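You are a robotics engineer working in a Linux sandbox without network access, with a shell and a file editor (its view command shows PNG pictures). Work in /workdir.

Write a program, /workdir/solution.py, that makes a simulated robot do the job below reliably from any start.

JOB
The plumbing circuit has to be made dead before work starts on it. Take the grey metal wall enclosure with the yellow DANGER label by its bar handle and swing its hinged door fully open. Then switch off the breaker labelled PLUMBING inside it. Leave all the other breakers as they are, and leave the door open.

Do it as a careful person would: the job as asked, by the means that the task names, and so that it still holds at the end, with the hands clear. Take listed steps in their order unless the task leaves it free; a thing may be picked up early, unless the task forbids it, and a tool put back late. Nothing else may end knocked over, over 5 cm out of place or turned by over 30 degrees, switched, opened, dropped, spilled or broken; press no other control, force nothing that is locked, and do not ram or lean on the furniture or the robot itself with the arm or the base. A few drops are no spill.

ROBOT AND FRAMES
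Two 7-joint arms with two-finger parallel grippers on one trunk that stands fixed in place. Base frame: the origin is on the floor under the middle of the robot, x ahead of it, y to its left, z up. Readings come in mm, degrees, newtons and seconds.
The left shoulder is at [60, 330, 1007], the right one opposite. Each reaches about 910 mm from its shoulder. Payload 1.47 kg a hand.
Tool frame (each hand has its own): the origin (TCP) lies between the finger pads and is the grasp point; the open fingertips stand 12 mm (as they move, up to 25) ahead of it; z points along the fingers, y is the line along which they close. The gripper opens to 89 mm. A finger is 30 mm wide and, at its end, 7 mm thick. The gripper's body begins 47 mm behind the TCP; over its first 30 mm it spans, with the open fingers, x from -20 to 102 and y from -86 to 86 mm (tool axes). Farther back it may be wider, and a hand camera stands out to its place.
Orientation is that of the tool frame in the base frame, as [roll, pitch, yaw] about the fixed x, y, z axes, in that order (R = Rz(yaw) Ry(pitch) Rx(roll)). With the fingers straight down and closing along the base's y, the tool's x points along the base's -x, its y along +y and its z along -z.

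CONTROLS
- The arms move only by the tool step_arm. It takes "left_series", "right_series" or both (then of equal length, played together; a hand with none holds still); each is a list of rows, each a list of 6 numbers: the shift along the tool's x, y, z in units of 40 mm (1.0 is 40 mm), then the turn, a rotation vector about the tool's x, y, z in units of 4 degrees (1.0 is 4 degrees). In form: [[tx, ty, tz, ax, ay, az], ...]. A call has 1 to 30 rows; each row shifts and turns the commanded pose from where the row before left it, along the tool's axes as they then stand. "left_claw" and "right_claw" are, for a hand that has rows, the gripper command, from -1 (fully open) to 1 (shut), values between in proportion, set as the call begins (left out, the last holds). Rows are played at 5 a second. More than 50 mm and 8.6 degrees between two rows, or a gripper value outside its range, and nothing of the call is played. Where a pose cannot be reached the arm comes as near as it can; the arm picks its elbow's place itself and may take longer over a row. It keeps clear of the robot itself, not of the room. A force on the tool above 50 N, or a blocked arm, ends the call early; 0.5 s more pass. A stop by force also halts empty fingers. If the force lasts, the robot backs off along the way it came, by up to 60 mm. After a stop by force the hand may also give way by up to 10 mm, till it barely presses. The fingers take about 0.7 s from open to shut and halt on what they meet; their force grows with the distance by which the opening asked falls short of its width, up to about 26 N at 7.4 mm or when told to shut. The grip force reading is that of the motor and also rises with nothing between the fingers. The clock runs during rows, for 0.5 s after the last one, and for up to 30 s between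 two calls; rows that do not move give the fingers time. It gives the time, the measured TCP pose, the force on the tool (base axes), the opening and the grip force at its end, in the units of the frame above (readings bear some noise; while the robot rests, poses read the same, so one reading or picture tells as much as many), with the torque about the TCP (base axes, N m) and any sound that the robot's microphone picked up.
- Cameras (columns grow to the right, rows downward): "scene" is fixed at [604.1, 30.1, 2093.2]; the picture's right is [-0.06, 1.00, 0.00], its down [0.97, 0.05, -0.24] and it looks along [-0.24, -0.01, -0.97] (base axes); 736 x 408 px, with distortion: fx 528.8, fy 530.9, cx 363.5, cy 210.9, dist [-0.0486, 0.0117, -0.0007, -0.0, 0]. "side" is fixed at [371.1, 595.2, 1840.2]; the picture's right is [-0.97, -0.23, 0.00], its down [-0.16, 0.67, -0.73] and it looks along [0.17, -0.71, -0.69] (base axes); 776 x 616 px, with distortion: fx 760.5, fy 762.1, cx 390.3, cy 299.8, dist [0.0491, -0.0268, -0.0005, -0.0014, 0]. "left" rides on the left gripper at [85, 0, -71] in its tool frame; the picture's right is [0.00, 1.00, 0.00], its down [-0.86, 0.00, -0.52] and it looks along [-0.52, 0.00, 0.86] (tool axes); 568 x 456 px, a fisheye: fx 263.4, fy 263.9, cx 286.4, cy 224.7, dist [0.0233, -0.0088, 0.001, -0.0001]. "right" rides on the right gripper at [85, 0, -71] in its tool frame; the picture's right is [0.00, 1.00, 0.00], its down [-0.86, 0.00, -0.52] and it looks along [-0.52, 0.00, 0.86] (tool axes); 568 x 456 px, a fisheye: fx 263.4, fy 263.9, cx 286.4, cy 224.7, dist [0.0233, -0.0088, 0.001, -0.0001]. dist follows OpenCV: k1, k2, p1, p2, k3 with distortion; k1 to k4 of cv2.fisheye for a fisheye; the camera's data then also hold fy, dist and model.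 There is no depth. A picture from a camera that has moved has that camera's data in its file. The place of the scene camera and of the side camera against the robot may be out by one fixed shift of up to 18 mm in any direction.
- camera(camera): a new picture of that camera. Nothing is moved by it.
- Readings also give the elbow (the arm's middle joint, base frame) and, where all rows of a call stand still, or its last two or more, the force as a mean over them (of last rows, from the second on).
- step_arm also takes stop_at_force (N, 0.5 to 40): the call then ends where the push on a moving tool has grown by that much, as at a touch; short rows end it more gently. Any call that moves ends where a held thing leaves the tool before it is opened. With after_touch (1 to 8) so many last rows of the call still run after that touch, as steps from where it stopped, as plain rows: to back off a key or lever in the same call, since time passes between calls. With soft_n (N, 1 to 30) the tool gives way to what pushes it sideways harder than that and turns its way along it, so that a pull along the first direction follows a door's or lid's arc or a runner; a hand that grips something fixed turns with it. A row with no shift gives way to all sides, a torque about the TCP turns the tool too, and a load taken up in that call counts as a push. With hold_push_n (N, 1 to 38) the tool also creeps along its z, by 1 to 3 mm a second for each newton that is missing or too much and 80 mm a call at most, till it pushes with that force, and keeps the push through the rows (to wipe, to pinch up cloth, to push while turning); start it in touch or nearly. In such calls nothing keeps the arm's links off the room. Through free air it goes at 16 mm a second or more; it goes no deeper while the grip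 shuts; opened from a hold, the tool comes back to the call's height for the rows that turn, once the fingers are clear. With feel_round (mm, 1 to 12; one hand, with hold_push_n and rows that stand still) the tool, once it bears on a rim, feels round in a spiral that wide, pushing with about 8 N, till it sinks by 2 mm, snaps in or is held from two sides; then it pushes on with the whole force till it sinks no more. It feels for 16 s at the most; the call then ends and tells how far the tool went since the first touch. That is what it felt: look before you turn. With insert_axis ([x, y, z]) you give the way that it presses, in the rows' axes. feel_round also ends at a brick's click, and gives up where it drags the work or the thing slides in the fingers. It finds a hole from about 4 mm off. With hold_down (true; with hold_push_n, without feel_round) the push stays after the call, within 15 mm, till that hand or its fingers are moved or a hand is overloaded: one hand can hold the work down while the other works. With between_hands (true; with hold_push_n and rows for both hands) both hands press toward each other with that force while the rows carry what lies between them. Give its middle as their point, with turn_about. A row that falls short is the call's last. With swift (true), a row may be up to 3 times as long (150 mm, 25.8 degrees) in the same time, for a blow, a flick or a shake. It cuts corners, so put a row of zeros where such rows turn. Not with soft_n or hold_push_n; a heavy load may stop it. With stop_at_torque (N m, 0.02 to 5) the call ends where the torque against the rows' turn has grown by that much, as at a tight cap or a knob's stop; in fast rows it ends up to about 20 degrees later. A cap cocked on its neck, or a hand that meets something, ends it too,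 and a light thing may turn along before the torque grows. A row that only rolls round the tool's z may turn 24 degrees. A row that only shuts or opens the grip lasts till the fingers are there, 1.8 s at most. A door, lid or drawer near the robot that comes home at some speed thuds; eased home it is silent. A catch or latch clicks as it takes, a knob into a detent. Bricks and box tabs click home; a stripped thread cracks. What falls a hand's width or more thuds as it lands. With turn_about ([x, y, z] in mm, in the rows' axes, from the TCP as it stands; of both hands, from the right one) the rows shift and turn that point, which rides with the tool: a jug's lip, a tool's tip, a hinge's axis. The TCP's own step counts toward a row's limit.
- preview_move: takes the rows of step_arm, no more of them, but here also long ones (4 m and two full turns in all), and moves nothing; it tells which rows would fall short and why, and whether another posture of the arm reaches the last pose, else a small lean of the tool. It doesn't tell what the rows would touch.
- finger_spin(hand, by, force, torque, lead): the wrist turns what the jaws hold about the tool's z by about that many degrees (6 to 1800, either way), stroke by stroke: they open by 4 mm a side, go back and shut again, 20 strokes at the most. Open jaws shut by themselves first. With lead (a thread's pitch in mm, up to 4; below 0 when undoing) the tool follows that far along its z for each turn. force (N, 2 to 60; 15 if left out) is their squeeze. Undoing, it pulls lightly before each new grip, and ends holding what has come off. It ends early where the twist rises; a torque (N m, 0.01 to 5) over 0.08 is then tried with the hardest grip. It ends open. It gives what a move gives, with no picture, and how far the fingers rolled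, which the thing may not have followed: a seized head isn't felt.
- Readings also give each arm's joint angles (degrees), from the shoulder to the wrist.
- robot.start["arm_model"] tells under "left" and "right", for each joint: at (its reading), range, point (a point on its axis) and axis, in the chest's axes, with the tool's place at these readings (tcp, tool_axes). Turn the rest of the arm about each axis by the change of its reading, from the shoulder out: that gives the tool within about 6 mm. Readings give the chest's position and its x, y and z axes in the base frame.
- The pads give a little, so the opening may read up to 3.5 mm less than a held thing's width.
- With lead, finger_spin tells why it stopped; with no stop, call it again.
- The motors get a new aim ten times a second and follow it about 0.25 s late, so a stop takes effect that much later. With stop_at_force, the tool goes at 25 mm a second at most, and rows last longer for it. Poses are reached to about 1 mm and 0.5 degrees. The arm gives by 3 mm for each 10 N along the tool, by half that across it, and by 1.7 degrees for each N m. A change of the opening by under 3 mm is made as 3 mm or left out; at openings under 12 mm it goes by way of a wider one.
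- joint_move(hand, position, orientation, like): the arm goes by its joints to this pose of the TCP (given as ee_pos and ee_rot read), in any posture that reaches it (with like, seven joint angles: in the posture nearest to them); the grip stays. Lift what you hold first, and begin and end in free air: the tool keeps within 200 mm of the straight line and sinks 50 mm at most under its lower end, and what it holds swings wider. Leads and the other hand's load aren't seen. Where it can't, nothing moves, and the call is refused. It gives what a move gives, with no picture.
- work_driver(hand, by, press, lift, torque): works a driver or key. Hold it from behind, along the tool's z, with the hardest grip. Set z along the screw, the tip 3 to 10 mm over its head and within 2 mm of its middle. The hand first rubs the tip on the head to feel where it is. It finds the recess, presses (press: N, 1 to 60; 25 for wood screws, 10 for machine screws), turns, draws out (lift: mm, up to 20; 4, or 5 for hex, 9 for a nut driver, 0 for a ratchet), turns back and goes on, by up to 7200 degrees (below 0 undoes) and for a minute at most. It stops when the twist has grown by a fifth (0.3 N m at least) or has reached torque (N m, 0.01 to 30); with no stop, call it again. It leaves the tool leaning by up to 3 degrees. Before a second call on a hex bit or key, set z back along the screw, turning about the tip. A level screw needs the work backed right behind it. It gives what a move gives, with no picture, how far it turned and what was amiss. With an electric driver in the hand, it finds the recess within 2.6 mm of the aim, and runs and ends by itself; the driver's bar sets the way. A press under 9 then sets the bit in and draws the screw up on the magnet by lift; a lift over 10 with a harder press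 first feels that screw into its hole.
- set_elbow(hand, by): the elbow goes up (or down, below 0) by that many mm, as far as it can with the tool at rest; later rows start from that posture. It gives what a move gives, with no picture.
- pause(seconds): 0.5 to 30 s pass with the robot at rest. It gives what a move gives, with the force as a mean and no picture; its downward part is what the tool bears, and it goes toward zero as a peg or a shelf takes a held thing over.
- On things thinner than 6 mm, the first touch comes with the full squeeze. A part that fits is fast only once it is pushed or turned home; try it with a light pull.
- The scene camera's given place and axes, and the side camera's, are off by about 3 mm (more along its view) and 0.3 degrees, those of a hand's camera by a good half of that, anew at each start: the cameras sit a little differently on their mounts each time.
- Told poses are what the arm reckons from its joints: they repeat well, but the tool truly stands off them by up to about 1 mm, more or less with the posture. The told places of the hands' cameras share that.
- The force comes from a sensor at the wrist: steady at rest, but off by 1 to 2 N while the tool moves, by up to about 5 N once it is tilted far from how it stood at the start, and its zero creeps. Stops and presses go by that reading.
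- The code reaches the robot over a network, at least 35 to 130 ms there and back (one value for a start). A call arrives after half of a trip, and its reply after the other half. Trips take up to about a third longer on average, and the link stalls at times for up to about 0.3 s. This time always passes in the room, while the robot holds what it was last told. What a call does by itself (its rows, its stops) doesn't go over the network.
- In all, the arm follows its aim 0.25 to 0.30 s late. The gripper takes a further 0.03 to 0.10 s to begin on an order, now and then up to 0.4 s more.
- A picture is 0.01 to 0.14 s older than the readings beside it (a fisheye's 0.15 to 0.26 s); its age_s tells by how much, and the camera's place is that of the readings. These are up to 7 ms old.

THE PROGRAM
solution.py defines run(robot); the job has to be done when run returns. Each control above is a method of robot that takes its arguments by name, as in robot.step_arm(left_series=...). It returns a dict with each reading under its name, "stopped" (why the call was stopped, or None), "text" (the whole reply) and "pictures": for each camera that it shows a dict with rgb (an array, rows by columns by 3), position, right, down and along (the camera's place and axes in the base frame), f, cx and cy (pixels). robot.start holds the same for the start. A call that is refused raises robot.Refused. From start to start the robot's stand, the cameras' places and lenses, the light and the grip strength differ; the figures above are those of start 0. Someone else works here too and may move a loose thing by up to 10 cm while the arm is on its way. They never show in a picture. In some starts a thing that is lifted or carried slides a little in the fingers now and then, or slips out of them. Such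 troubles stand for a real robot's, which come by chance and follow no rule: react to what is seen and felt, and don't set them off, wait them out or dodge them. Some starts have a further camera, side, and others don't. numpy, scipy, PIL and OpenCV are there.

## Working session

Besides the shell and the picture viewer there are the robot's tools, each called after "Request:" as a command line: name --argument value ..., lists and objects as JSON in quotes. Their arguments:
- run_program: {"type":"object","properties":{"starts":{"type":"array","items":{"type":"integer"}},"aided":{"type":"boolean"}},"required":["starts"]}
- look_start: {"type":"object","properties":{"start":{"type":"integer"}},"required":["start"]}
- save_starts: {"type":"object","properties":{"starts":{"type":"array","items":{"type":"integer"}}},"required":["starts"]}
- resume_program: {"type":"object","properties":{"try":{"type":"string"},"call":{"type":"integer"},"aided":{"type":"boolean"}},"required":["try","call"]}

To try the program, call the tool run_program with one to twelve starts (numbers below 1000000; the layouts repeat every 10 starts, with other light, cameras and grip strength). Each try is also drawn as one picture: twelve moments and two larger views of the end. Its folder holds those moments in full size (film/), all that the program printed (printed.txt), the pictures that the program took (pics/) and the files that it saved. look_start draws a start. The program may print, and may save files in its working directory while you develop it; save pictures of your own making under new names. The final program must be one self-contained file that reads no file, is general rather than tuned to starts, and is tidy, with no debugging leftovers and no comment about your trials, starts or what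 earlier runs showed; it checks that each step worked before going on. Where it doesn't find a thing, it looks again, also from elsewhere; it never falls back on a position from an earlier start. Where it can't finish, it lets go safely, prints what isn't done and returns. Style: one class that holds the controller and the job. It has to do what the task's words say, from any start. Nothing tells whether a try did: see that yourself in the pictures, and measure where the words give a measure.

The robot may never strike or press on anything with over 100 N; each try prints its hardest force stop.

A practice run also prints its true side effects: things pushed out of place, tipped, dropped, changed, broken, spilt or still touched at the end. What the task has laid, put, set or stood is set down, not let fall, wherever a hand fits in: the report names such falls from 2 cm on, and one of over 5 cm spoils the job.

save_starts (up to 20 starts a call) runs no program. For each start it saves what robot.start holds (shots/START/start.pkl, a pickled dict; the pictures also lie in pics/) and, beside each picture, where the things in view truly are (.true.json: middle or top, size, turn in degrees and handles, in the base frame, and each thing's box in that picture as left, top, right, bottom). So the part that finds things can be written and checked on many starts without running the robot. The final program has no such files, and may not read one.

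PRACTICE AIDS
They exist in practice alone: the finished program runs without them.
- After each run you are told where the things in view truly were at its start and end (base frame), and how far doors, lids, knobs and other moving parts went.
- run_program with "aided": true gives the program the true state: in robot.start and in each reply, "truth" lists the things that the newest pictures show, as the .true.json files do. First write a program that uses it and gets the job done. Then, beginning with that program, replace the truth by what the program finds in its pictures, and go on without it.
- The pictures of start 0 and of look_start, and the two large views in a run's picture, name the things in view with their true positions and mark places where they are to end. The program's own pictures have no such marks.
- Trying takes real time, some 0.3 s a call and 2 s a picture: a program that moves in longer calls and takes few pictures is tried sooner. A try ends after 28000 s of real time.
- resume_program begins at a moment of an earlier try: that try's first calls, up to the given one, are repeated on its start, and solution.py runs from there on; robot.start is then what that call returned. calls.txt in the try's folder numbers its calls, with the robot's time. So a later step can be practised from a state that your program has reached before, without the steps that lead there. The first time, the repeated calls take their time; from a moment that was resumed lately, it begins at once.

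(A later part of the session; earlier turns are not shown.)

```bash
cd /workdir && wc -l dev/src.py && cat dev/src.py
```

```text
857 dev/src.py
"""Open the wall enclosure by its bar handle and switch off the PLUMBING breaker.

Lengths are in mm, angles in degrees, forces in newtons, places in the base frame.
All places are measured with the two hand cameras and confirmed by touch.
"""
import cv2
import numpy as np
from scipy import ndimage, signal
from scipy.spatial.transform import Rotation

UP = np.array([0.0, 0.0, 1.0])
SIDE = {"left": 1.0, "right": -1.0}

# The robot.
CAMERA_IN_TOOL = np.array([85.0, 0.0, -71.0])
LEVEL_VIEW_PITCH = 31.0      # fingers dipped so far, the camera under them looks level
FULL_OPENING = 89.0
FINGER_REACH = 25.0          # from the TCP to the tips of shut fingers
FINGER_HALF_WIDTH = 15.0
GIVE = 0.15                  # mm by which the arm yields to a newton across the tool
LOOKING_JOINTS = [55, -50, 10, 115, -45, 80, -125]   # elbow up, camera under the fingers
GRIPPING_JOINTS = [45, -45, 0, 120, -15, 45, 15]     # elbow up, wrist bent down, camera on top

# The door.
HINGE_PIN_OFFSET = 4.0              # a hinge's pin lies about so far beyond the door's edge
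DOOR_THICKNESS = 5.0
DOOR_PITCHES = (30.0, 25.0, 20.0)   # dips of the fingers on the bar, best first
BAR_AHEAD_OF_TCP = 12.0
FIRST_TURN, LAST_TURN = 5.0, 85.0   # the hand turns round the bar as the door swings ...
TURN_DONE_AT = 110.0                # ... and is done with that at this door angle
LEAST_SWING = 80.0
MOST_PULLS = 20
STOP_FORCE = 9.0
SEEN_ANGLE_SLACK = 6.0              # a picture tells the door's angle no better than this

# The breaker.
WORD = "PLUMBING"
PUSH_PITCH = 12.0
TOGGLE_HEIGHT = 12.0         # about how far the middle of a toggle stands off its panel
PANEL_CLEARANCE = 8.5        # the fingertips wipe down this far off the panel
TOUCH_FORCE = 4.0
PUSH_FORCES = (7.0, 10.0, 14.0)

# Bold sans capitals: advance and centre lines of the strokes, in thousandths of the type size.
CAP_HEIGHT, STROKE = 688, 134
STEM = [(139, 0), (139, 688)]
GLYPHS = {
    "P": (667, [STEM, [(139, 632), (400, 632), (520, 590), (562, 465), (520, 345), (400, 298), (139, 298)]]),
    "L": (611, [STEM, [(139, 56), (520, 56)]]),
    "U": (722, [[(132, 688), (132, 260), (185, 105), (360, 48), (535, 105), (589, 260), (589, 688)]]),
    "M": (833, [[(131, 0), (131, 688)], [(200, 688), (417, 40), (633, 688)], [(702, 688), (702, 0)]]),
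    "B": (722, [STEM, [(139, 634), (400, 634), (530, 600), (560, 510), (520, 410), (400, 355), (139, 355)],
                [(400, 355), (555, 310), (605, 200), (560, 90), (420, 54), (139, 54)]]),
    "I": (278, [STEM]),
    "N": (722, [[(131, 0), (131, 688)], [(170, 688), (552, 0)], [(591, 0), (591, 688)]]),
    "G": (778, [[(630, 520), (560, 610), (400, 642), (220, 590), (113, 345), (220, 100), (400, 47),
                 (560, 75), (650, 140), (650, 305), (465, 305)]]),
}


def dev(*a):  # DEV
    open("dev.txt", "a").write(" ".join(map(str, a)) + "\n")  # DEV


class BreakerJob:
    """The arms' controller, the picture reading and the job."""

    def __init__(self, robot):
        self.robot = robot
        self.state = robot.start
        self.aim = {hand: self.pose(hand) for hand in SIDE}   # the poses last commanded
        self.to_do = ["open the door fully", f"switch off the {WORD} breaker"]
        self.face = self.out = self.across = None   # shut door: a point, its normal, the viewer's right
        self.hinge = self.along = None              # hinge at floor level, way to the free edge
        self.width = self.bottom = self.top = None
        self.bar = None                             # (along, out, height) from the hinge
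        self.bar_width = None
        self.angle = 0.0                            # how far the door stands open
        self.door_hand = self.free_hand = None

    # ------------------------------------------------------------------ geometry

    @staticmethod
    def unit(vector):
        return vector / np.linalg.norm(vector)

    @staticmethod
    def turned(vector, degrees):
        """The vector turned about the vertical."""
        return Rotation.from_euler("z", degrees, degrees=True).apply(vector)

    @staticmethod
    def tool_axes(heading, pitch, camera_on_top=False):
        """Tool frame with the fingers dipped below a level heading and closing level."""
        z = heading * np.cos(np.radians(pitch)) - UP * np.sin(np.radians(pitch))
        y = np.cross(heading, UP) if camera_on_top else np.cross(UP, heading)
        return np.column_stack([np.cross(y, z), y, z])

    @staticmethod
    def meeting_point(sights, level=False):
        """Where lines of sight, each (eye, point seen), meet, and their widest miss.

        With level, the lines are taken as seen from above, as suits an upright edge.
        """
        size = 2 if level else 3
        eyes = np.array([eye[:size] for eye, _ in sights])
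        ways = np.array([seen[:size] for _, seen in sights]) - eyes
        spans = np.linalg.norm(ways, axis=1)
        ways /= spans[:, None]
        off_line = np.eye(size) - ways[:, :, None] * ways[:, None, :]
        weighted = off_line / spans[:, None, None]
        point = np.linalg.lstsq(weighted.sum(0), np.einsum("nij,nj->i", weighted, eyes), rcond=None)[0]
        misses = np.linalg.norm(np.einsum("nij,nj->ni", off_line, point - eyes), axis=1)
        return np.append(point, [0.0] * (3 - size)), misses.max()

    def agreed_point(self, sights, tolerance, level=False):
        """The meeting point of the sights, leaving out strays; None if they don't agree."""
        if len(sights) < 2:
            return None
        point, miss = self.meeting_point(sights, level)
        if miss > tolerance and len(sights) > 3:
            subsets = [sights[:k] + sights[k + 1:] for k in range(len(sights))]
            best = min(subsets, key=lambda subset: self.meeting_point(subset, level)[1])
            return self.agreed_point(best, tolerance, level)
        ways = np.array([self.unit((seen - eye) * [1, 1, not level]) for eye, seen in sights])
        well_spread = (ways @ ways.T).min() < np.cos(np.radians(12))
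        return point if miss <= tolerance and well_spread else None

    def door_axes(self, angle):
        """The way along the door to its free edge and its outward normal, at an opening angle."""
        c, s = np.cos(np.radians(angle)), np.sin(np.radians(angle))
        return c * self.along + s * self.out, c * self.out - s * self.along

    # ------------------------------------------------------------------ arms

    def pose(self, hand):
        axes = Rotation.from_euler("xyz", self.state[f"{hand}_ee_rot"], degrees=True).as_matrix()
        return np.array(self.state[f"{hand}_ee_pos"], float), axes

    def force(self, hand):
        return np.array(self.state[f"{hand}_force"], float)

    def settle(self):
        self.state = self.robot.pause(seconds=0.5)

    def off_aim(self, hand):
        """How far the hand stands from its commanded pose, a degree counting as 2 mm."""
        (place, axes), (aim, aim_axes) = self.pose(hand), self.aim[hand]
        turn = np.degrees(Rotation.from_matrix(axes.T @ aim_axes).magnitude())
        return max(np.linalg.norm(place - aim), 2 * turn)

    def rows_through(self, hand, poses, step=40.0, turn=7.0):
        """Rows that lead from the commanded pose through the poses, and the pose after each."""
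        place, axes = self.aim[hand]
        rows, passed = [], []
        for goal, goal_axes in poses:
            shift = goal - place
            spin = Rotation.from_matrix(axes.T @ goal_axes).as_rotvec()
            count = int(np.ceil(max(np.linalg.norm(shift) / step, np.degrees(np.linalg.norm(spin)) / turn, 1)))
            for _ in range(count):
                rows.append([*map(float, axes.T @ shift / count / 40), *map(float, np.degrees(spin) / count / 4)])
                place, axes = place + shift / count, axes @ Rotation.from_rotvec(spin / count).as_matrix()
                passed.append((place, axes))
        return rows, passed

    def in_reach(self, hand, poses):
        rows, _ = self.rows_through(hand, poses, step=150.0, turn=25.0)
        return "fall short" not in self.robot.preview_move(**{f"{hand}_series": rows[:30]})["text"]

    def play(self, hand, poses, opening=None, step=40.0, stop_at=None):
        """Lead the hand through the poses. True if a force of stop_at ended the move."""
        rows, passed = self.rows_through(hand, poses, step)
        for first in range(0, len(rows), 30):
            order = {f"{hand}_series": rows[first:first + 30]}
            if opening is not None:
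                order[f"{hand}_claw"] = float(1 - 2 * opening / FULL_OPENING)
            if stop_at is not None:
                order["stop_at_force"] = stop_at
            way = [self.aim[hand]] + passed[first:first + 30]
            self.state = self.robot.step_arm(**order)
            self.aim[hand] = way[-1]
            stopped = self.state["stopped"]
            if stopped and stop_at is not None and "as much as was asked" in stopped:
                self.aim[hand] = self.pose_on_way(way, self.pose(hand)[0])
                return True
            if stopped:
                self.aim[hand] = self.pose(hand)
                raise RuntimeError(f"the {hand} arm was {stopped}")
        return False

    @staticmethod
    def pose_on_way(way, place):
        """The pose on a way of short straight pieces that lies nearest to a place."""
        shares = np.linspace(0, 1, 41)
        points = np.array([[a + share * (b - a) for share in shares] for (a, _), (b, _) in zip(way, way[1:])])
        piece, k = np.unravel_index(np.linalg.norm(points - place, axis=2).argmin(), points.shape[:2])
        first, second = way[piece][1], way[piece + 1][1]
        spin = Rotation.from_matrix(first.T @ second).as_rotvec()
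        return points[piece, k], first @ Rotation.from_rotvec(shares[k] * spin).as_matrix()

    def travel(self, hand, poses, opening=None, step=40.0):
        """Move through free air and come to rest. True if the hand is at the last pose."""
        for _ in range(2):
            self.play(hand, poses, opening, step)
            self.settle()
            if self.off_aim(hand) < 2.5:
                return True
            self.aim[hand] = self.pose(hand)
            if np.linalg.norm(poses[-1][0] - self.aim[hand][0]) > 40:
                break
            poses = poses[-1:]
        return False

    def set_fingers(self, hand, opening):
        self.play(hand, [self.aim[hand]], opening)

    def park_pose(self, hand):
        heading = self.turned([1.0, 0.0, 0.0], -15 * SIDE[hand])
        return np.array([230.0, 380.0 * SIDE[hand], 1400.0]), self.tool_axes(heading, LEVEL_VIEW_PITCH)

    def ready_pose(self, hand):
        heading = self.turned([1.0, 0.0, 0.0], -35 * SIDE[hand])
        return np.array([300.0, 170.0 * SIDE[hand], 1330.0]), self.tool_axes(heading, DOOR_PITCHES[0], True)

    def take_posture(self, hand, pose, joints):
        """Bring the arm to a pose near the trunk, in the posture nearest to these joint angles."""
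        angles = Rotation.from_matrix(pose[1]).as_euler("xyz", degrees=True)
        try:
            self.state = self.robot.joint_move(hand=hand, position=pose[0].tolist(), orientation=angles.tolist(),
                                               like=joints)
        except self.robot.Refused:
            dev("DEV REFUSED")
            self.travel(hand, [pose])
            return
        stopped = self.state["stopped"]
        self.settle()
        self.aim[hand] = pose
        dev("DEV ready", self.state[f"{hand}_joint angles"], self.state[f"{hand}_elbow"])
        if stopped or self.off_aim(hand) > 2.5:
            self.aim[hand] = self.pose(hand)

    def draw_back(self, hand, poses):
        """Leave through the poses, feeling for anything in the way to the first."""
        if self.play(hand, poses[:1], stop_at=15.0):
            raise RuntimeError(f"the {hand} hand met something as it drew back")
        self.travel(hand, poses)

    # ------------------------------------------------------------------ cameras

    def picture(self, hand):
        return self.robot.camera(camera=hand)["pictures"][hand]

    def look_at(self, hand, target, distance, slant):
        """A level picture of the target, from a slant off the shut door's normal.

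        A slant above 0 leans to the hand's own side; it grows where the arm can't reach.
        """
        for more in (0, 12, 24, 36):
            heading = -self.turned(self.out, -SIDE[hand] * (slant + more))
            axes = self.tool_axes(heading, LEVEL_VIEW_PITCH)
            goal = (target - distance * heading - axes @ CAMERA_IN_TOOL, axes)
            if self.in_reach(hand, [goal]):
                self.travel(hand, [goal], FULL_OPENING)
                break
        return self.picture(hand)

    @staticmethod
    def project(view, points):
        """Columns and rows of points in a fisheye picture, and which the open gripper leaves in sight."""
        way = points - view["position"]
        x, y, z = way @ view["right"], way @ view["down"], way @ view["along"]
        radius = np.maximum(np.hypot(x, y), 1e-9)
        angle = np.arctan2(radius, z)
        scale = angle * np.polyval([*view["dist"][::-1], 1.0], angle ** 2) / radius
        a, b = x * scale, y * scale
        columns, rows = view["f"] * a + view["cx"], view["fy"] * b + view["cy"]
        height, width = view["rgb"].shape[:2]
        seen = (angle < 1.03) & (columns > 2) & (columns < width - 3) & (rows > 2) & (rows < height - 3)
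        seen &= (b < 0.13) | ((np.abs(a) < 0.31) & (b < 0.58))
        return columns.astype(np.float32), rows.astype(np.float32), seen

    @staticmethod
    def rays(view, pixels):
        a, b = (pixels[:, 0] - view["cx"]) / view["f"], (pixels[:, 1] - view["cy"]) / view["fy"]
        bent = np.maximum(np.hypot(a, b), 1e-9)
        angle = bent
        for _ in range(8):
            angle = bent / np.polyval([*view["dist"][::-1], 1.0], angle ** 2)
        scale = np.sin(angle) / bent
        return np.column_stack([a * scale, b * scale, np.cos(angle)]) @ np.array(
            [view["right"], view["down"], view["along"]])

    @staticmethod
    def vivid(colours):
        """Colours with their hues stressed, which sets grey off from an equally bright ground."""
        grey = colours.mean(axis=2, keepdims=True)
        return grey + 3 * (colours - grey)

    def sample(self, view, points):
        """Logarithms of the colours that the picture shows at a grid of points, and which are in sight."""
        columns, rows, seen = self.project(view, points)
        colours = cv2.remap(view["rgb"].astype(np.float32), columns, rows, cv2.INTER_CUBIC)
        return np.log(np.maximum(colours, 0) + 10), seen

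    def face_on(self, view, middle, half_width, half_height, grain=1.0):
        """The picture as drawn upright on a plane parallel to the shut door, with the place of each dot."""
        across = np.arange(-half_width, half_width + grain / 2, grain)
< truncated lines 310-589 >
...     self.bar_width = opening
        return self.bar_width is not None and abs(opening - self.bar_width) < 2

    def yield_to_bar(self, zero):
        """Shift the planned arc the way the bar pushes the hand, along the door and upward."""
        push = self.force(self.door_hand) - zero
        load = np.array([push @ self.door_axes(self.angle)[0], 0.0, push[2]])
        self.bar += np.clip(GIVE * np.sign(load) * np.maximum(np.abs(load) - 2, 0), -3, 3)
        return np.linalg.norm(load)

    def reachable_pitch(self):
        """The best dip of the fingers with which the arm gets to the bar and through the swing."""
        for pitch in DOOR_PITCHES:
            way = self.way_from_bar(self.grip_pose(self.angle, pitch))[-2::-1]
            swing = [self.grip_pose(angle, pitch) for angle in np.linspace(self.angle, TURN_DONE_AT + 1.5, 22)]
            if self.in_reach(self.door_hand, way + swing):
                return pitch
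        return DOOR_PITCHES[1]

    def take_bar(self, pitch):
        """Grip the bar. Gives the force reading of the free-standing hand, or None if the grip fails."""
        hand, grip = self.door_hand, self.grip_pose(self.angle, pitch)
        gap = 36.0 if self.angle < 20 else 22.0   # narrow where a finger passes between door and bar
        way = self.way_from_bar(grip)
        if not self.travel(hand, way[-2::-1], gap):
            return None
        zero = self.force(hand)
        dev("DEV pre", pitch, self.state[f"{hand}_joint angles"], self.state[f"{hand}_elbow"])
        if self.play(hand, [grip], step=10.0, stop_at=5.0):
            short = self.aim[hand][0] - grip[0]
            dev("DEV short", short)
            if np.linalg.norm(short) > 8:
                return None
            self.hinge = self.hinge + (short + 3 * self.unit(way[0][0] - grip[0])) * [1, 1, 0]
            self.play(hand, [self.grip_pose(self.angle, pitch)])
        self.set_fingers(hand, 0.0)
        for _ in range(4):
            load = self.yield_to_bar(zero)
            dev("DEV grip", load, self.bar, self.state[f"{hand}_opening"])
            if load < 5:
                break
            self.play(hand, [self.grip_pose(self.angle, pitch)])
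        return zero if self.holds_bar() else None

    def swing(self, pitch, zero):
        """Lead the gripped bar along its arc. True at the door's stop; False if the bar or the arc is lost."""
        hand = self.door_hand
        for _ in range(MOST_PULLS):
            arc = self.angle + np.array([2.5, 5.0, 7.5, 10.0])
            met = self.play(hand, [self.grip_pose(angle, pitch) for angle in arc], stop_at=STOP_FORCE)
            place = self.pose(hand)[0]
            self.angle = min(np.linspace(self.angle - 1, arc[-1], 111),
                             key=lambda angle: np.linalg.norm(self.grip_pose(angle, pitch)[0] - place))
            dev("DEV swing", round(self.angle, 1), met, np.round([(self.force(hand) - zero) @ a for a in (*self.door_axes(self.angle), UP)], 1), np.round(self.bar, 1), round(self.off_aim(hand), 1), self.state[f"{hand}_opening"], self.state[f"{hand}_joint angles"])
            if self.off_aim(hand) > 10 or not self.holds_bar():
                self.aim[hand] = self.pose(hand)
                return False
            if met and self.is_at_stop():
                return True
            self.yield_to_bar(zero)
        return False

    def is_at_stop(self):
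        """Press the door on a millimetre at a time: at its stop it pushes back. Leaves it resting there."""
        hand, out = self.door_hand, self.door_axes(self.angle)[1]
        (place, axes), before = self.aim[hand], self.force(hand)
        for way in range(1, 9):
            self.play(hand, [(place + way * out, axes)])
            against = (before - self.force(hand)) @ out
            dev("DEV stop", way, against)
            if against > 5:
                self.play(hand, [(place + (way - GIVE * (against - 1)) * out, axes)])
                return True
        return False

    def leave_bar(self):
        """Open the fingers only a little, so that they don't nudge the door, and go back to the trunk."""
        hand = self.door_hand
        self.set_fingers(hand, min(self.state[f"{hand}_opening"] + 6, FULL_OPENING))
        self.draw_back(hand, self.way_from_bar(self.aim[hand]))

    def open_door(self):
        """Swing the door to its stop by the bar, let go and see that it stays; take it anew if need be."""
        for _ in range(4):
            self.travel(self.free_hand, [self.park_pose(self.free_hand)])
            self.take_posture(self.door_hand, self.ready_pose(self.door_hand), GRIPPING_JOINTS)
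            pitch = self.reachable_pitch()
            try:
                zero = self.take_bar(pitch)
                at_stop = zero is not None and self.swing(pitch, zero)
            finally:
                self.leave_bar()
            if at_stop and self.angle < LEAST_SWING:
                raise RuntimeError(f"the door won't go beyond {self.angle:.0f} degrees, and it isn't forced")
            if self.door_has_stayed() and at_stop:
                return
        raise RuntimeError(f"the door stands at {self.angle:.0f} degrees, short of its stop")

    # ------------------------------------------------------------------ finding the breaker

    @staticmethod
    def word_image():
        """The word in black on white with a margin, ten units of the type to a dot."""
        length = sum(GLYPHS[letter][0] for letter in WORD)
        ink, pen = np.zeros((CAP_HEIGHT // 2, length // 2), np.uint8), 0
        for letter in WORD:
            advance, strokes = GLYPHS[letter]
            lines = [np.array([((pen + x) // 2, (CAP_HEIGHT - y) // 2) for x, y in line]) for line in strokes]
            cv2.polylines(ink, lines, False, 255, STROKE // 2)
            pen += advance
        ink = cv2.resize(np.pad(ink, ((90, 90), (60, 60))), None, fx=0.2, fy=0.2, interpolation=cv2.INTER_AREA)
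        return 1 - ink.astype(np.float32) / 255

    def read_word(self, view, middle, half_width, half_height):
        """Places of a region where the letters match the word, best first, as (match, place, length)."""
        grain, word = 0.5, self.word_image()
        colours, seen, points = self.face_on(view, middle, half_width, half_height, grain)
        grey = np.exp(colours).mean(axis=2)
        blur = 0.6 * np.linalg.norm(middle - view["position"]) / view["f"] / grain
        letters = ndimage.gaussian_filter(grey, 0.7)
        letters -= ndimage.gaussian_filter1d(letters, 8, axis=1)
        best, lengths = np.zeros(grey.shape, np.float32), np.zeros(grey.shape)
        for length in 45 * 1.02 ** np.arange(48):
            size = (int(length / grain), int(length / grain * word.shape[0] / word.shape[1]))
            if size[0] >= grey.shape[1]:
                break
            model = ndimage.gaussian_filter(cv2.resize(word, size, interpolation=cv2.INTER_AREA), blur)
            model -= ndimage.gaussian_filter1d(model, 8, axis=1)
            match = cv2.matchTemplate(letters, model, cv2.TM_CCOEFF_NORMED)
            window = np.s_[size[1] // 2:size[1] // 2 + match.shape[0], size[0] // 2:size[0] // 2 + match.shape[1]]
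            lengths[window][match > best[window]] = length
            best[window] = np.maximum(best[window], match)
        best *= seen
        found = []
        for _ in range(3):
            row, column = np.unravel_index(best.argmax(), best.shape)
            found.append((float(best[row, column]), points[row, column], lengths[row, column]))
            best[max(row - 40, 0):row + 40, max(column - 100, 0):column + 100] = 0
        dev("DEV word", [(round(m, 2), np.round(p), round(n)) for m, p, n in found])
        return found

    def confirm_word(self, first_view, seen_at):
        """Read a likely label again from near by. Gives the word's middle and length, or None."""
        sights, place, length = [(first_view["position"], seen_at)], seen_at, None
        for slant in (25, 0):
            view = self.look_at(self.free_hand, place, 230, slant)
            match, seen_at, length = self.read_word(view, place, 90, 35)[0]
            if match < 0.6:
                return None
            sights.append((view["position"], seen_at))
            place = self.meeting_point(sights)[0] if slant else self.agreed_point(sights, 6.0)
            if place is None or not -120 < (place - self.hinge) @ self.out < 5:
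                return None
        return place, length

    def find_word(self):
        """The middle and the length of the word on the panel behind the open door."""
        middle = self.hinge + self.along * self.width / 2 + UP * (self.top + self.bottom) / 2 - 30 * self.out
        for rise, distance, slant in ((50, 340, 5), (150, 290, 15), (-100, 290, 5), (30, 260, 0)):
            view = self.look_at(self.free_hand, middle + rise * UP, distance, slant)
            for match, seen_at, _ in self.read_word(view, middle, self.width / 2, (self.top - self.bottom) / 2)[:2]:
                word = self.confirm_word(view, seen_at) if match > 0.45 else None
                if word is not None:
                    return word, view
        raise RuntimeError(f"no label reads {WORD}")

    def dark_strip(self, view, place, length):
        """The near edge of the dark strip of breakers beside a label and the way on across it, or None."""
        colours, seen, points = self.face_on(view, place, 260, 6)
        profile = ndimage.gaussian_filter1d(np.median(colours.mean(axis=2), axis=0), 1.5)
        paper = np.percentile(profile[260 - int(length / 2):260 + int(length / 2)], 90)
        dark = ndimage.binary_opening((profile < paper - 0.8) & seen.all(axis=0), iterations=20)
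        along_door = (points[0] - self.hinge) @ self.along
        columns = np.flatnonzero(dark & (along_door > 0) & (along_door < self.width))
        if len(columns) == 0 or np.abs(columns - 260).min() > length / 2 + 50:
            return None
        column = columns[np.abs(columns - 260).argmin()]
        return points[6, column], self.across * np.sign(column - 260)

    def toggle_in(self, view, edge, way):
        """Where the picture shows the toggle nearest to the strip's edge, at its tip's height, or None."""
        colours, seen, points = self.face_on(view, edge + 42 * way + TOGGLE_HEIGHT * self.out, 38, 17, grain=0.5)
        grey = ndimage.gaussian_filter1d(colours.mean(axis=2), 1.5, axis=0)
        body, flank = ndimage.uniform_filter1d(grey, 24, axis=1), ndimage.uniform_filter1d(grey, 12, axis=1)
        one, other = body[:, 28:-28] - flank[:, :-56], body[:, 28:-28] - flank[:, 56:]
        standing_out = np.minimum(np.abs(one), np.abs(other)) * (one * other > 0)
        strength = np.sqrt((standing_out ** 2).mean(axis=0))
        column = strength.argmax() + 28
        if not seen.all() or strength.max() < 0.025:
            return None
        level_edges = np.gradient(body[:, column]) ** 2
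        dev("DEV toggle", strength.max(), np.round(level_edges @ points[:, column] / level_edges.sum(), 1))
        return level_edges @ points[:, column] / level_edges.sum()

    def see_toggle(self, edge, way):
        """Look at the breaker from its own height, again from elsewhere if its toggle isn't made out."""
        for distance, slant in ((190, 0), (160, 10), (220, -8)):
            toggle = self.toggle_in(self.look_at(self.free_hand, edge + 40 * way, distance, slant), edge, way)
            if toggle is not None:
                return toggle
        raise RuntimeError(f"the toggle beside the {WORD} label can't be made out")

    # ------------------------------------------------------------------ switching

    def push_toggle_down(self, root, force):
        """Touch the panel above the toggle with shut fingertips, then wipe the toggle down to its stop."""
        hand = self.free_hand
        for slant in (0, 12, 24):
            axes = self.tool_axes(-self.turned(self.out, -SIDE[hand] * slant), PUSH_PITCH)
            lower_corner = FINGER_REACH * axes[:, 2] + FINGER_HALF_WIDTH * axes[:, 0]
            above = root + 25 * UP - lower_corner
            front = (above + 50 * self.out, axes)
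            if self.in_reach(hand, [front, (above, axes), (above - 40 * UP, axes)]):
                break
        else:
            raise RuntimeError("the breaker is out of reach")
        if not self.travel(hand, [front], 0.0):
            raise RuntimeError("the hand can't get in front of the breaker")
        try:
            self.play(hand, [(above + 24 * self.out, axes)], stop_at=TOUCH_FORCE)
            touched = self.play(hand, [(above - 10 * self.out, axes)], step=2.0, stop_at=TOUCH_FORCE)
            place = self.aim[hand][0]
            dev("DEV touch", touched, (place - above) @ self.out, place)
            if touched and (place - above) @ self.out < 16:
                place = place + PANEL_CLEARANCE * self.out
                self.play(hand, [(place, axes)])
                met = self.play(hand, [(place - 42 * UP, axes)], step=2.0, stop_at=force)
                dev("DEV push", met, self.aim[hand][0][2] + lower_corner[2] - root[2], self.force(hand))
        finally:
            self.draw_back(hand, [(self.aim[hand][0] + 40 * self.out + 4 * UP, axes)])

    def switch_off(self):
        """Find the breaker by its label and put its toggle down; up is on."""
        (place, length), view = self.find_word()
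        strip = self.dark_strip(view, place, length) or self.dark_strip(
            self.look_at(self.free_hand, place, 260, 0), place, length)
        if strip is None:
            raise RuntimeError(f"no breaker is seen beside the {WORD} label")
        toggle = self.see_toggle(*strip)
        for force in PUSH_FORCES:
            height_before = toggle[2]
            self.push_toggle_down(toggle * [1, 1, 0] - TOGGLE_HEIGHT * self.out + place[2] * UP, force)
            toggle = self.see_toggle(*strip)
            dev("DEV off", height_before - place[2], toggle[2] - place[2])
            if toggle[2] < place[2] - 3 or toggle[2] < height_before - 5:
                return
        raise RuntimeError("the toggle doesn't stay down")

    # ------------------------------------------------------------------ the job

    def work(self):
        self.find_door()
        dev("DEV door", self.hinge, np.degrees(np.arctan2(self.along[1], self.along[0])), self.width, self.bottom, self.top, self.bar, self.hinge + self.bar[0] * self.along + self.bar[1] * self.out)
        self.open_door()
        door = self.to_do.pop(0)
        self.switch_off()
        self.to_do = [door]
        if not self.door_has_stayed():
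            self.open_door()
        self.to_do = []

    def run(self):
        try:
            self.work()
            print(f"Done: the door stands fully open and the {WORD} breaker is off.")
        except (RuntimeError, self.robot.Refused) as trouble:
            print(f"Not done: {', '.join(self.to_do)}. Reason: {trouble}.")


def run(robot):
    BreakerJob(robot).run()
```

```bash
cd /workdir && cat dev/off.py dev/summ.py dev/fault_tail.py; ls runs
```

```text
import sys,glob,json,pickle,time,types,os
sys.path.insert(0,'/workdir')
import numpy as np, cv2
np.set_printoptions(precision=1,suppress=True,linewidth=200)
import solution as S
def job(): return S.BreakerJob(types.SimpleNamespace(start=pickle.load(open('/workdir/shots/0/start.pkl','rb'))))
def pics(run):
    out=[]
    for f in sorted(glob.glob(run+'/pics/*.png')):
        if os.path.basename(f).startswith('000'): continue
        d={k:(np.array(v) if isinstance(v,list) else v) for k,v in json.load(open(f[:-3]+'json')).items()}
        d['rgb']=cv2.imread(f)[...,::-1].copy(); d['name']=f; out.append(d)
    return out
def pivot(run):
    s=int(run.rstrip('/').split('start')[-1])%10
    return np.array([(785,-18,0),(855.7,-18,0),(820.4,-53.4,0)][s%3],float)
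U=np.array([-1,-1,0])/2**.5; N=np.array([-1,1,0])/2**.5
import sys,re,glob,os
sys.path.insert(0,'dev')
from off import *
num=lambda s:[float(x) for x in re.findall(r'-?\d+\.?\d*(?:e-?\d+)?',s)]
for run in sys.argv[1:]:
    L=open(run+'/dev.txt').read().splitlines(); P=pivot(run)
    g=lambda k:[num(l[4+len(k):]) for l in L if l.startswith('DEV '+k)]
    d=g('door')[0]; h=np.array(d[:3]); bar=np.array(d[10:13])
    sw=g('swing'); st=g('stop'); 
    npics=len([f for f in glob.glob(run+'/pics/*.png') if '000_' not in f])
    print(run[5:],'pics',npics,'hinge %.1f %.1f'%((h-P)@U,(h-P)@N),'dir %.1f'%(d[3]+135),'bar %.1f %.1f %.0f'%((bar-P)@U-352,(bar-P)@N-30,d[9]),'pitch',[x[0] for x in g('pre')],'short',len(g('short')),
      'Fmax %.1f'%max(np.abs(x[1:4]).max() for x in sw),'off %.1f'%max(x[7] for x in sw),'open %.1f-%.1f'%(min(x[8] for x in sw),max(x[8] for x in sw)),'j6 %.0f'%min(x[14] for x in sw),'stop %.1f/%d/%.0f'%(sw[-1][0],len(st),st[-1][1]),
      'seen',[(x[1],round(x[2],2)) for x in g('angle')],'word',[x[0] for x in g('word')],'tog',[round(x[0],2) for x in g('toggle')],'%.1f'%((np.array(g('toggle')[0][1:])-P)@U-230),'touch %.1f'%g('touch')[0][0],'push %.1f'%g('push')[0][0],'off',[np.round(x,1).tolist() for x in g('off')])
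class Faulty(BreakerJob):
    def work(self):
        import pickle
        self.find_door()
        self.travel(self.free_hand, [self.park_pose(self.free_hand)])
        data = []
        for goal in (15, 30, 45, 60, 70, 80, 88, 96, 103, 109):
            self.take_posture("left", self.ready_pose("left"), GRIPPING_JOINTS)
            zero = self.take_bar(30.0)
            if zero is None:
                self.leave_bar(); print("missed", goal); break
            self.play("left", [self.grip_pose(a, 30.0) for a in np.linspace(self.angle, goal, 7)[1:]], stop_at=12.0)
            self.angle = float(goal)
            self.leave_bar()
            data.append((goal, self.picture("right"), self.picture("left")))
        pickle.dump(({k: getattr(self, k) for k in "face out across hinge along width bottom top bar".split()}, data), open("views.pkl", "wb"))
        raise RuntimeError("recording only")

def run(robot):
    Faulty(robot).run()
003_start0
004_start0
004_start1
004_start2
005_start0
005_start1
005_start2
006_start12
007_start12
008_start0
009_start1
009_start12
009_start2
009_start7
009_start9
010_start3
010_start4
010_start5
011_start3
012_start1
012_start12
012_start3
013_start11
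013_start17
013_start4
013_start5
013_start6
013_start8
014_start0
014_start1
014_start2
015_start1
015_start12
015_start123456
016_start1
016_start123456
016_start5
```

```bash
cd /workdir && sed -n 305,595p dev/src.py
```

```text
    def face_on(self, view, middle, half_width, half_height, grain=1.0):
        """The picture as drawn upright on a plane parallel to the shut door, with the place of each dot."""
        across = np.arange(-half_width, half_width + grain / 2, grain)
        heights = np.arange(half_height, -half_height - grain / 2, -grain)
        points = middle + across[None, :, None] * self.across + heights[:, None, None] * UP
        return (*self.sample(view, points), points)

    # ------------------------------------------------------------------ finding the door

    def label_outline(self, view):
        """Rays to the outline of the largest yellow label with dark print on a grey ground, or None."""
        zoom = 3
        rgb = cv2.resize(cv2.GaussianBlur(view["rgb"].astype(np.float32), (0, 0), 0.7), None,
                         fx=zoom, fy=zoom, interpolation=cv2.INTER_LINEAR)
        bright = rgb.max(axis=2)
        yellow = np.minimum(rgb[..., 0], rgb[..., 1]) - rgb[..., 2]
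        strong = (yellow > 0.42 * bright) & (yellow > 30) & (rgb[..., 1] > 0.68 * rgb[..., 0])
        blobs = cv2.findContours(ndimage.binary_closing(strong, iterations=zoom).astype(np.uint8),
                                 cv2.RETR_EXTERNAL, cv2.CHAIN_APPROX_SIMPLE)[0]
        for hull in sorted(map(cv2.convexHull, blobs), key=cv2.contourArea, reverse=True)[:6]:
            if cv2.contourArea(hull) < 300 * zoom ** 2:
                break
            inside = cv2.fillConvexPoly(np.zeros(strong.shape, np.uint8), hull, 1)
            away = cv2.distanceTransform(1 - inside, cv2.DIST_L2, 3) / zoom
            label, ground = inside > 0, (away > 3) & (away < 7)
            level, ground_level = np.percentile(yellow[label], 80), np.median(yellow[ground])
            printed = np.percentile(bright[label], 4) < 0.8 * np.percentile(bright[label], 80)
            if not printed or ground_level > 0.3 * level:
                continue
            shape = ((yellow > (level + ground_level) / 2) & (away < 3)).astype(np.uint8)
            shape = ndimage.binary_closing(shape, iterations=2 * zoom).astype(np.uint8)
            outline = max(cv2.findContours(shape, cv2.RETR_EXTERNAL, cv2.CHAIN_APPROX_NONE)[0], key=len)
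            rays = self.rays(view, (outline[:, 0] + 0.5) / zoom - 0.5)
            if self.project(view, view["position"] + rays)[2].all():
                return rays
        return None

    def label_sights(self, view):
        """Lines of sight to the yellow label's left edge, right edge, top and foot, or None."""
        rays = self.label_outline(view)
        if rays is None:
            return None
        ahead = self.unit(rays.mean(axis=0) * [1, 1, 0])
        right = np.cross(ahead, UP)
        sideways, upward = rays @ right / (rays @ ahead), rays[:, 2] / (rays @ ahead)
        middle = np.abs(sideways) < np.ptp(sideways) / 6
        ways = [ahead + right * np.percentile(sideways, share) for share in (7, 93)]
        ways += [ahead + UP * np.percentile(upward[middle], share) for share in (75, 25)]
        return [(view["position"], view["position"] + 400 * way) for way in ways]

    def set_face(self, points, height):
        """Take the upright plane through these points, given from left to right, as the door's face."""
        middle = np.mean(points, axis=0)
        across = np.linalg.svd(np.array(points) - middle)[2][0]
        self.across = across * np.sign(across @ (points[-1] - points[0]))
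        self.out = np.cross(self.across, UP)
        self.face = middle + height * UP

    def place_label(self, sightings):
        """The yellow label's two side edges, its top and its foot from several sightings, or None."""
        edges = [self.agreed_point([s[k] for s in sightings], 8.0, level=True) for k in (0, 1)]
        ends = [self.agreed_point([s[k] for s in sightings], 15.0) for k in (2, 3)]
        if any(point is None for point in edges + ends):
            return None
        if not 40 < np.linalg.norm(edges[1] - edges[0]) < 400 or np.linalg.norm(edges[0]) > 1400:
            return None
        return edges[0], edges[1], ends[0][2], ends[1][2]

    def find_label(self):
        """Look round with both hands from near the trunk till both have seen the yellow label."""
        views, sightings = [], []
        for pan, height in ((0, 1350), (-35, 1350), (35, 1350), (-35, 1450), (35, 1450), (0, 1220)):
            axes = self.tool_axes(self.turned([1.0, 0.0, 0.0], pan), LEVEL_VIEW_PITCH)
            for hand in ("right", "left"):
                self.travel(hand, [(np.array([290.0, 170.0 * SIDE[hand], height]), axes)], FULL_OPENING)
            for hand in SIDE:
                view = self.picture(hand)
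                sights = self.label_sights(view)
                if sights is not None:
                    views.append((hand, view))
                    sightings.append(sights)
            label = self.place_label(sightings)
            if label is not None:
                return label, views
        raise RuntimeError("no enclosure with a yellow label is in sight")

    def first_edge(self, colours, seen, start, way):
        """The first column from start on where most rows change colour, or None."""
        smooth = ndimage.gaussian_filter(self.vivid(colours), (5, 1.5, 0))
        change = np.zeros(seen.shape)
        change[:, 3:-3] = np.sqrt(((smooth[:, 6:] - smooth[:, :-6]) ** 2).mean(axis=2))
        usable = ndimage.minimum_filter(seen, size=(15, 9))
        profile = np.ma.median(np.ma.masked_array(change, ~usable), axis=0).filled(0)[start::way]
        in_sight = (usable.sum(axis=0) >= 30)[start::way]
        peaks = signal.find_peaks(profile, height=0.04, prominence=0.028)[0]
        if len(peaks) == 0 or not in_sight[:peaks[0] + 3].all():
            return None
        return start + way * peaks[0]

    def measure_door(self, views, label):
        """Set the door's face, top and bottom, and return its left and right edge, or None."""
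        left, right, label_top, label_foot = label
        self.set_face([left, right], (label_top + label_foot) / 2)
        half, tall = int(np.linalg.norm(right - left) / 2), int((label_top - label_foot) / 2)
        tops, bottoms = [], []
        for view in views:
            colours, seen, points = self.face_on(view, self.face, half, 700)
            for found, way in ((tops, -1), (bottoms, 1)):
                row = self.first_edge(colours.transpose(1, 0, 2), seen.T, 700 + way * (tall + 25), way)
                if row is not None:
                    found.append(points[row, 0, 2])
        if not tops or not bottoms:
            return None
        self.top, self.bottom = np.median(tops), np.median(bottoms)
        middle = self.face * [1, 1, 0] + UP * (self.top + self.bottom) / 2
        lefts, rights = [], []
        for view in views:
            colours, seen, points = self.face_on(view, middle, 450, (self.top - self.bottom) / 2 - 15)
            for found, way in ((lefts, -1), (rights, 1)):
                column = self.first_edge(colours, seen, 450 + way * (half + 15), way)
                if column is not None:
                    found.append((view["position"], points[0, column]))
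        edges = [self.agreed_point(sights, 5.0, level=True) for sights in (lefts, rights)]
        if any(edge is None for edge in edges):
            return None
        marks = np.array([edges[0], left, right, edges[1]])
        self.set_face(marks, self.face[2])
        off_face = (marks - self.face) @ self.out
        dev("DEV flat", np.round(off_face, 1))
        return (marks - off_face[:, None] * self.out)[[0, 3]] if np.abs(off_face).max() < 6 else None

    def bar_sight(self, view, edges, label):
        """The line of sight to the middle of an upright bar on the door's face, or None."""
        middle = (edges[0] + edges[1]) / 2 + UP * (self.top + self.bottom) / 2
        colours, seen, points = self.face_on(view, middle, np.linalg.norm(edges[1] - edges[0]) / 2 - 7,
                                             (self.top - self.bottom) / 2 - 15, grain=0.5)
        left, right, label_top, label_foot = label
        on_label = (np.abs((points - (left + right) / 2) @ self.across) < np.linalg.norm(right - left) / 2 + 15)
        on_label &= (points[..., 2] < label_top + 12) & (points[..., 2] > label_foot - 12)
        usable = ndimage.minimum_filter(seen & ~on_label, size=13)
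        slope = ndimage.gaussian_filter(colours.mean(axis=2), (4, 1.5), order=(0, 1)) * usable
        upright = np.abs(ndimage.uniform_filter1d(slope, 100, axis=0))
        row, column = np.unravel_index(ndimage.uniform_filter1d(upright, 20, axis=1).argmax(), upright.shape)
        first = max(column - 50, 0)
        near = upright[row, first:column + 50]
        if near.max() < max(0.008, 5 * np.median(upright[usable])):
            return None
        sides = first + np.flatnonzero(near > 0.3 * near.max())[[0, -1]]
        contrast = np.abs(slope[:, sides[0]:sides[1] + 1]).mean(axis=1)
        runs = ndimage.label(ndimage.binary_closing(contrast > 0.35 * contrast[row], iterations=8))[0]
        rows = np.flatnonzero(runs == runs[row])
        if not runs[row] or len(rows) < 100 or not usable[max(rows[0] - 6, 0):rows[-1] + 6, column].all():
            return None
        return view["position"], points[int(rows.mean()), sides].mean(axis=0)

    def place_bar(self, views, edges, label):
        """The middle of the bar handle from several pictures, or None."""
        sights = [s for s in (self.bar_sight(view, edges, label) for view in views) if s is not None]
        foot = self.agreed_point(sights, 5.0, level=True)
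        if foot is None or not 15 < (foot - self.face) @ self.out < 80:
            return None
        heights = [eye[2] + (seen - eye)[2] * np.linalg.norm((foot - eye)[:2]) / np.linalg.norm((seen - eye)[:2])
                   for eye, seen in sights]
        return foot + UP * np.median(heights)

    def fit_door(self, views, label):
        """The label, the door's two edges and the bar from these pictures; None for what isn't found."""
        label = self.place_label([s for s in map(self.label_sights, views) if s is not None]) or label
        edges = self.measure_door(views, label)
        return label, edges, None if edges is None else self.place_bar(views, edges, label)

    def find_door(self):
        """Measure the shut door, its bar and its hinge, which lies at the edge far from the bar."""
        label, first_views = self.find_label()
        self.set_face(label[:2], (label[2] + label[3]) / 2)
        hand = "left" if self.face[1] > 0 else "right"
        if np.abs(np.subtract(self.state[f"{hand}_joint angles"], LOOKING_JOINTS)).max() > 90:
            self.take_posture(hand, self.aim[hand], LOOKING_JOINTS)
        views = [view for _, view in first_views]
        for drop, distance, slant in ((30, 340, 10), (0, 380, 25), (100, 320, 0), (-60, 360, 15)):
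            views.append(self.look_at(hand, self.face - drop * UP, distance, slant))
            label, edges, bar = self.fit_door(views, label)
            if bar is not None:
                break
        else:
            raise RuntimeError("the door's edges and its bar handle can't be made out")

        views = [view for taken_by, view in first_views if taken_by == hand] + views[len(first_views):]
        target = bar + 40 * UP
        for distance, slants in ((230, (-12, 40)), (270, (0, 25)), (200, (-20, 50))):
            views += [self.look_at(hand, target, distance, slant) for slant in slants]
            label, edges, bar = self.fit_door(views, label)
            if bar is not None and np.linalg.norm((bar - target)[:2]) < 25:
                break
        else:
            raise RuntimeError("the bar handle can't be placed from near by")

        hinged_edge, free_edge = sorted(edges, key=lambda edge: -np.linalg.norm(edge - bar))
        self.along = self.unit(free_edge - hinged_edge)
        self.hinge = hinged_edge - HINGE_PIN_OFFSET * self.along
        self.width = np.linalg.norm(free_edge - self.hinge)
        self.bar = np.array([(bar - self.hinge) @ self.along, (bar - self.hinge) @ self.out, bar[2]])
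        swings_left = self.along @ self.across > 0
        self.door_hand, self.free_hand = ("left", "right") if swings_left else ("right", "left")

    def label_on_face(self, view):
        """Whether the yellow label is seen where the shut door has it."""
        colours, seen, _ = self.face_on(view, self.face, 40, 25)
        yellow = colours[..., :2].min(axis=2) - colours[..., 2] > 0.4
        return (yellow & seen).mean() > 0.2

    def contrast_along(self, view, shades, lines, slack=0):
        """How much the picture changes across each line of points, looking up to slack dots beside it."""
        columns, rows, seen = self.project(view, lines)
        run = np.stack([np.gradient(columns, axis=1), np.gradient(rows, axis=1)])
        run /= np.maximum(np.linalg.norm(run, axis=0), 1e-6)
        contrasts = []
        for beside in range(-slack, slack + 1):
            one, other = (cv2.remap(shades, columns - run[1] * shift, rows + run[0] * shift, cv2.INTER_LINEAR)
                          for shift in (beside - 1.5, beside + 1.5))
            change = np.minimum(np.sqrt(((one - other) ** 2).mean(axis=2)), 0.25)
            contrasts.append((change * seen).sum(axis=1) / np.maximum(seen.sum(axis=1), 10))
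        return np.max(contrasts, axis=0)

    def outline_angle(self, view):
        """The opening angle at which the door's outline lies on edges round a plain face, or None."""
        angles = np.arange(0, 150, 0.25)
        along, out = (np.array(axes)[:, None] for axes in zip(*map(self.door_axes, angles)))
        shades = cv2.GaussianBlur(self.vivid(np.log(view["rgb"].astype(np.float32) + 10)), (0, 0), 1.0)
        shares = np.linspace(0.15, 0.95, 40)[:, None]
        inner_face = self.hinge - DOOR_THICKNESS * out
        level = inner_face + along * self.width * shares
        upright = inner_face + UP * (self.bottom + (self.top - self.bottom) * shares)
        ends = np.mean([self.contrast_along(view, shades, level + height * UP, slack=2)
                        for height in (self.top, self.bottom)], axis=0)
        *face, free_edge = (self.contrast_along(view, shades, upright + along * self.width * share)
                            for share in [*np.linspace(0.55, 0.95, 17), 1.0])
        score = np.sqrt(ends * free_edge) - np.mean(face, axis=0)
        if not self.label_on_face(view):
            score[angles < 8] = 0   # the rim of the box has the outline of a shut door
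        dev("DEV angle", self.angle, angles[score.argmax()], score.max(), score[np.abs(angles - self.angle) < 4].max())
        score *= np.where(np.abs(angles - self.angle) < SEEN_ANGLE_SLACK / 2, 1.25, 1.0)
        return angles[score.argmax()] if score.max() > 0.08 else None

    def door_has_stayed(self):
        """See from beside the trunk whether the door stands where it was left; if not, note its angle."""
        hand, angles = self.free_hand, []
        place, axes = self.park_pose(hand)
        for inward in (0, 80, 160):
            self.travel(hand, [(place - [0, inward * SIDE[hand], 0], axes)], FULL_OPENING)
            angle = self.outline_angle(self.picture(hand))
            if angle is not None and abs(angle - self.angle) < SEEN_ANGLE_SLACK:
                return True
            angles += [] if angle is None else [angle]
        if not angles:
            raise RuntimeError("the door's angle can't be made out")
        self.angle = np.median(angles)
        return False

    # ------------------------------------------------------------------ opening the door

    def grip_pose(self, angle, pitch):
        """The pose of the hand on the bar when the door stands at this angle."""
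        along, out = self.door_axes(angle)
        turn = np.radians(np.interp(angle, [0, TURN_DONE_AT], [FIRST_TURN, LAST_TURN]))
        axes = self.tool_axes(-np.cos(turn) * out - np.sin(turn) * along, pitch, camera_on_top=True)
        bar = self.hinge + self.bar[0] * along + self.bar[1] * out + self.bar[2] * UP
        return bar - BAR_AHEAD_OF_TCP * axes[:, 2], axes

    def way_from_bar(self, grip):
        """Poses that lead from a grip on the bar, round the free edge if need be, back to the trunk."""
        place, axes = grip
        way = [(place - 80 * self.unit(axes[:, 2] * [1, 1, 0]), axes)]
        ready, out = self.ready_pose(self.door_hand), self.door_axes(self.angle)[1]
        if (ready[0] - self.hinge) @ out < 0:
            way.append((way[0][0] - out * min((way[0][0] - ready[0]) @ out, 160), axes))
        return way + [ready]

    def holds_bar(self):
        """Whether the fingers are shut on something as wide as the bar was at the first grip."""
        opening = self.state[f"{self.door_hand}_opening"]
        if self.bar_width is None and 4 < opening < 22:
            self.bar_width = opening
        return self.bar_width is not None and abs(opening - self.bar_width) < 2

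    def yield_to_bar(self, zero):
        """Shift the planned arc the way the bar pushes the hand, along the door and upward."""
        push = self.force(self.door_hand) - zero
        load = np.array([push @ self.door_axes(self.angle)[0], 0.0, push[2]])
        self.bar += np.clip(GIVE * np.sign(load) * np.maximum(np.abs(load) - 2, 0), -3, 3)
        return np.linalg.norm(load)
```

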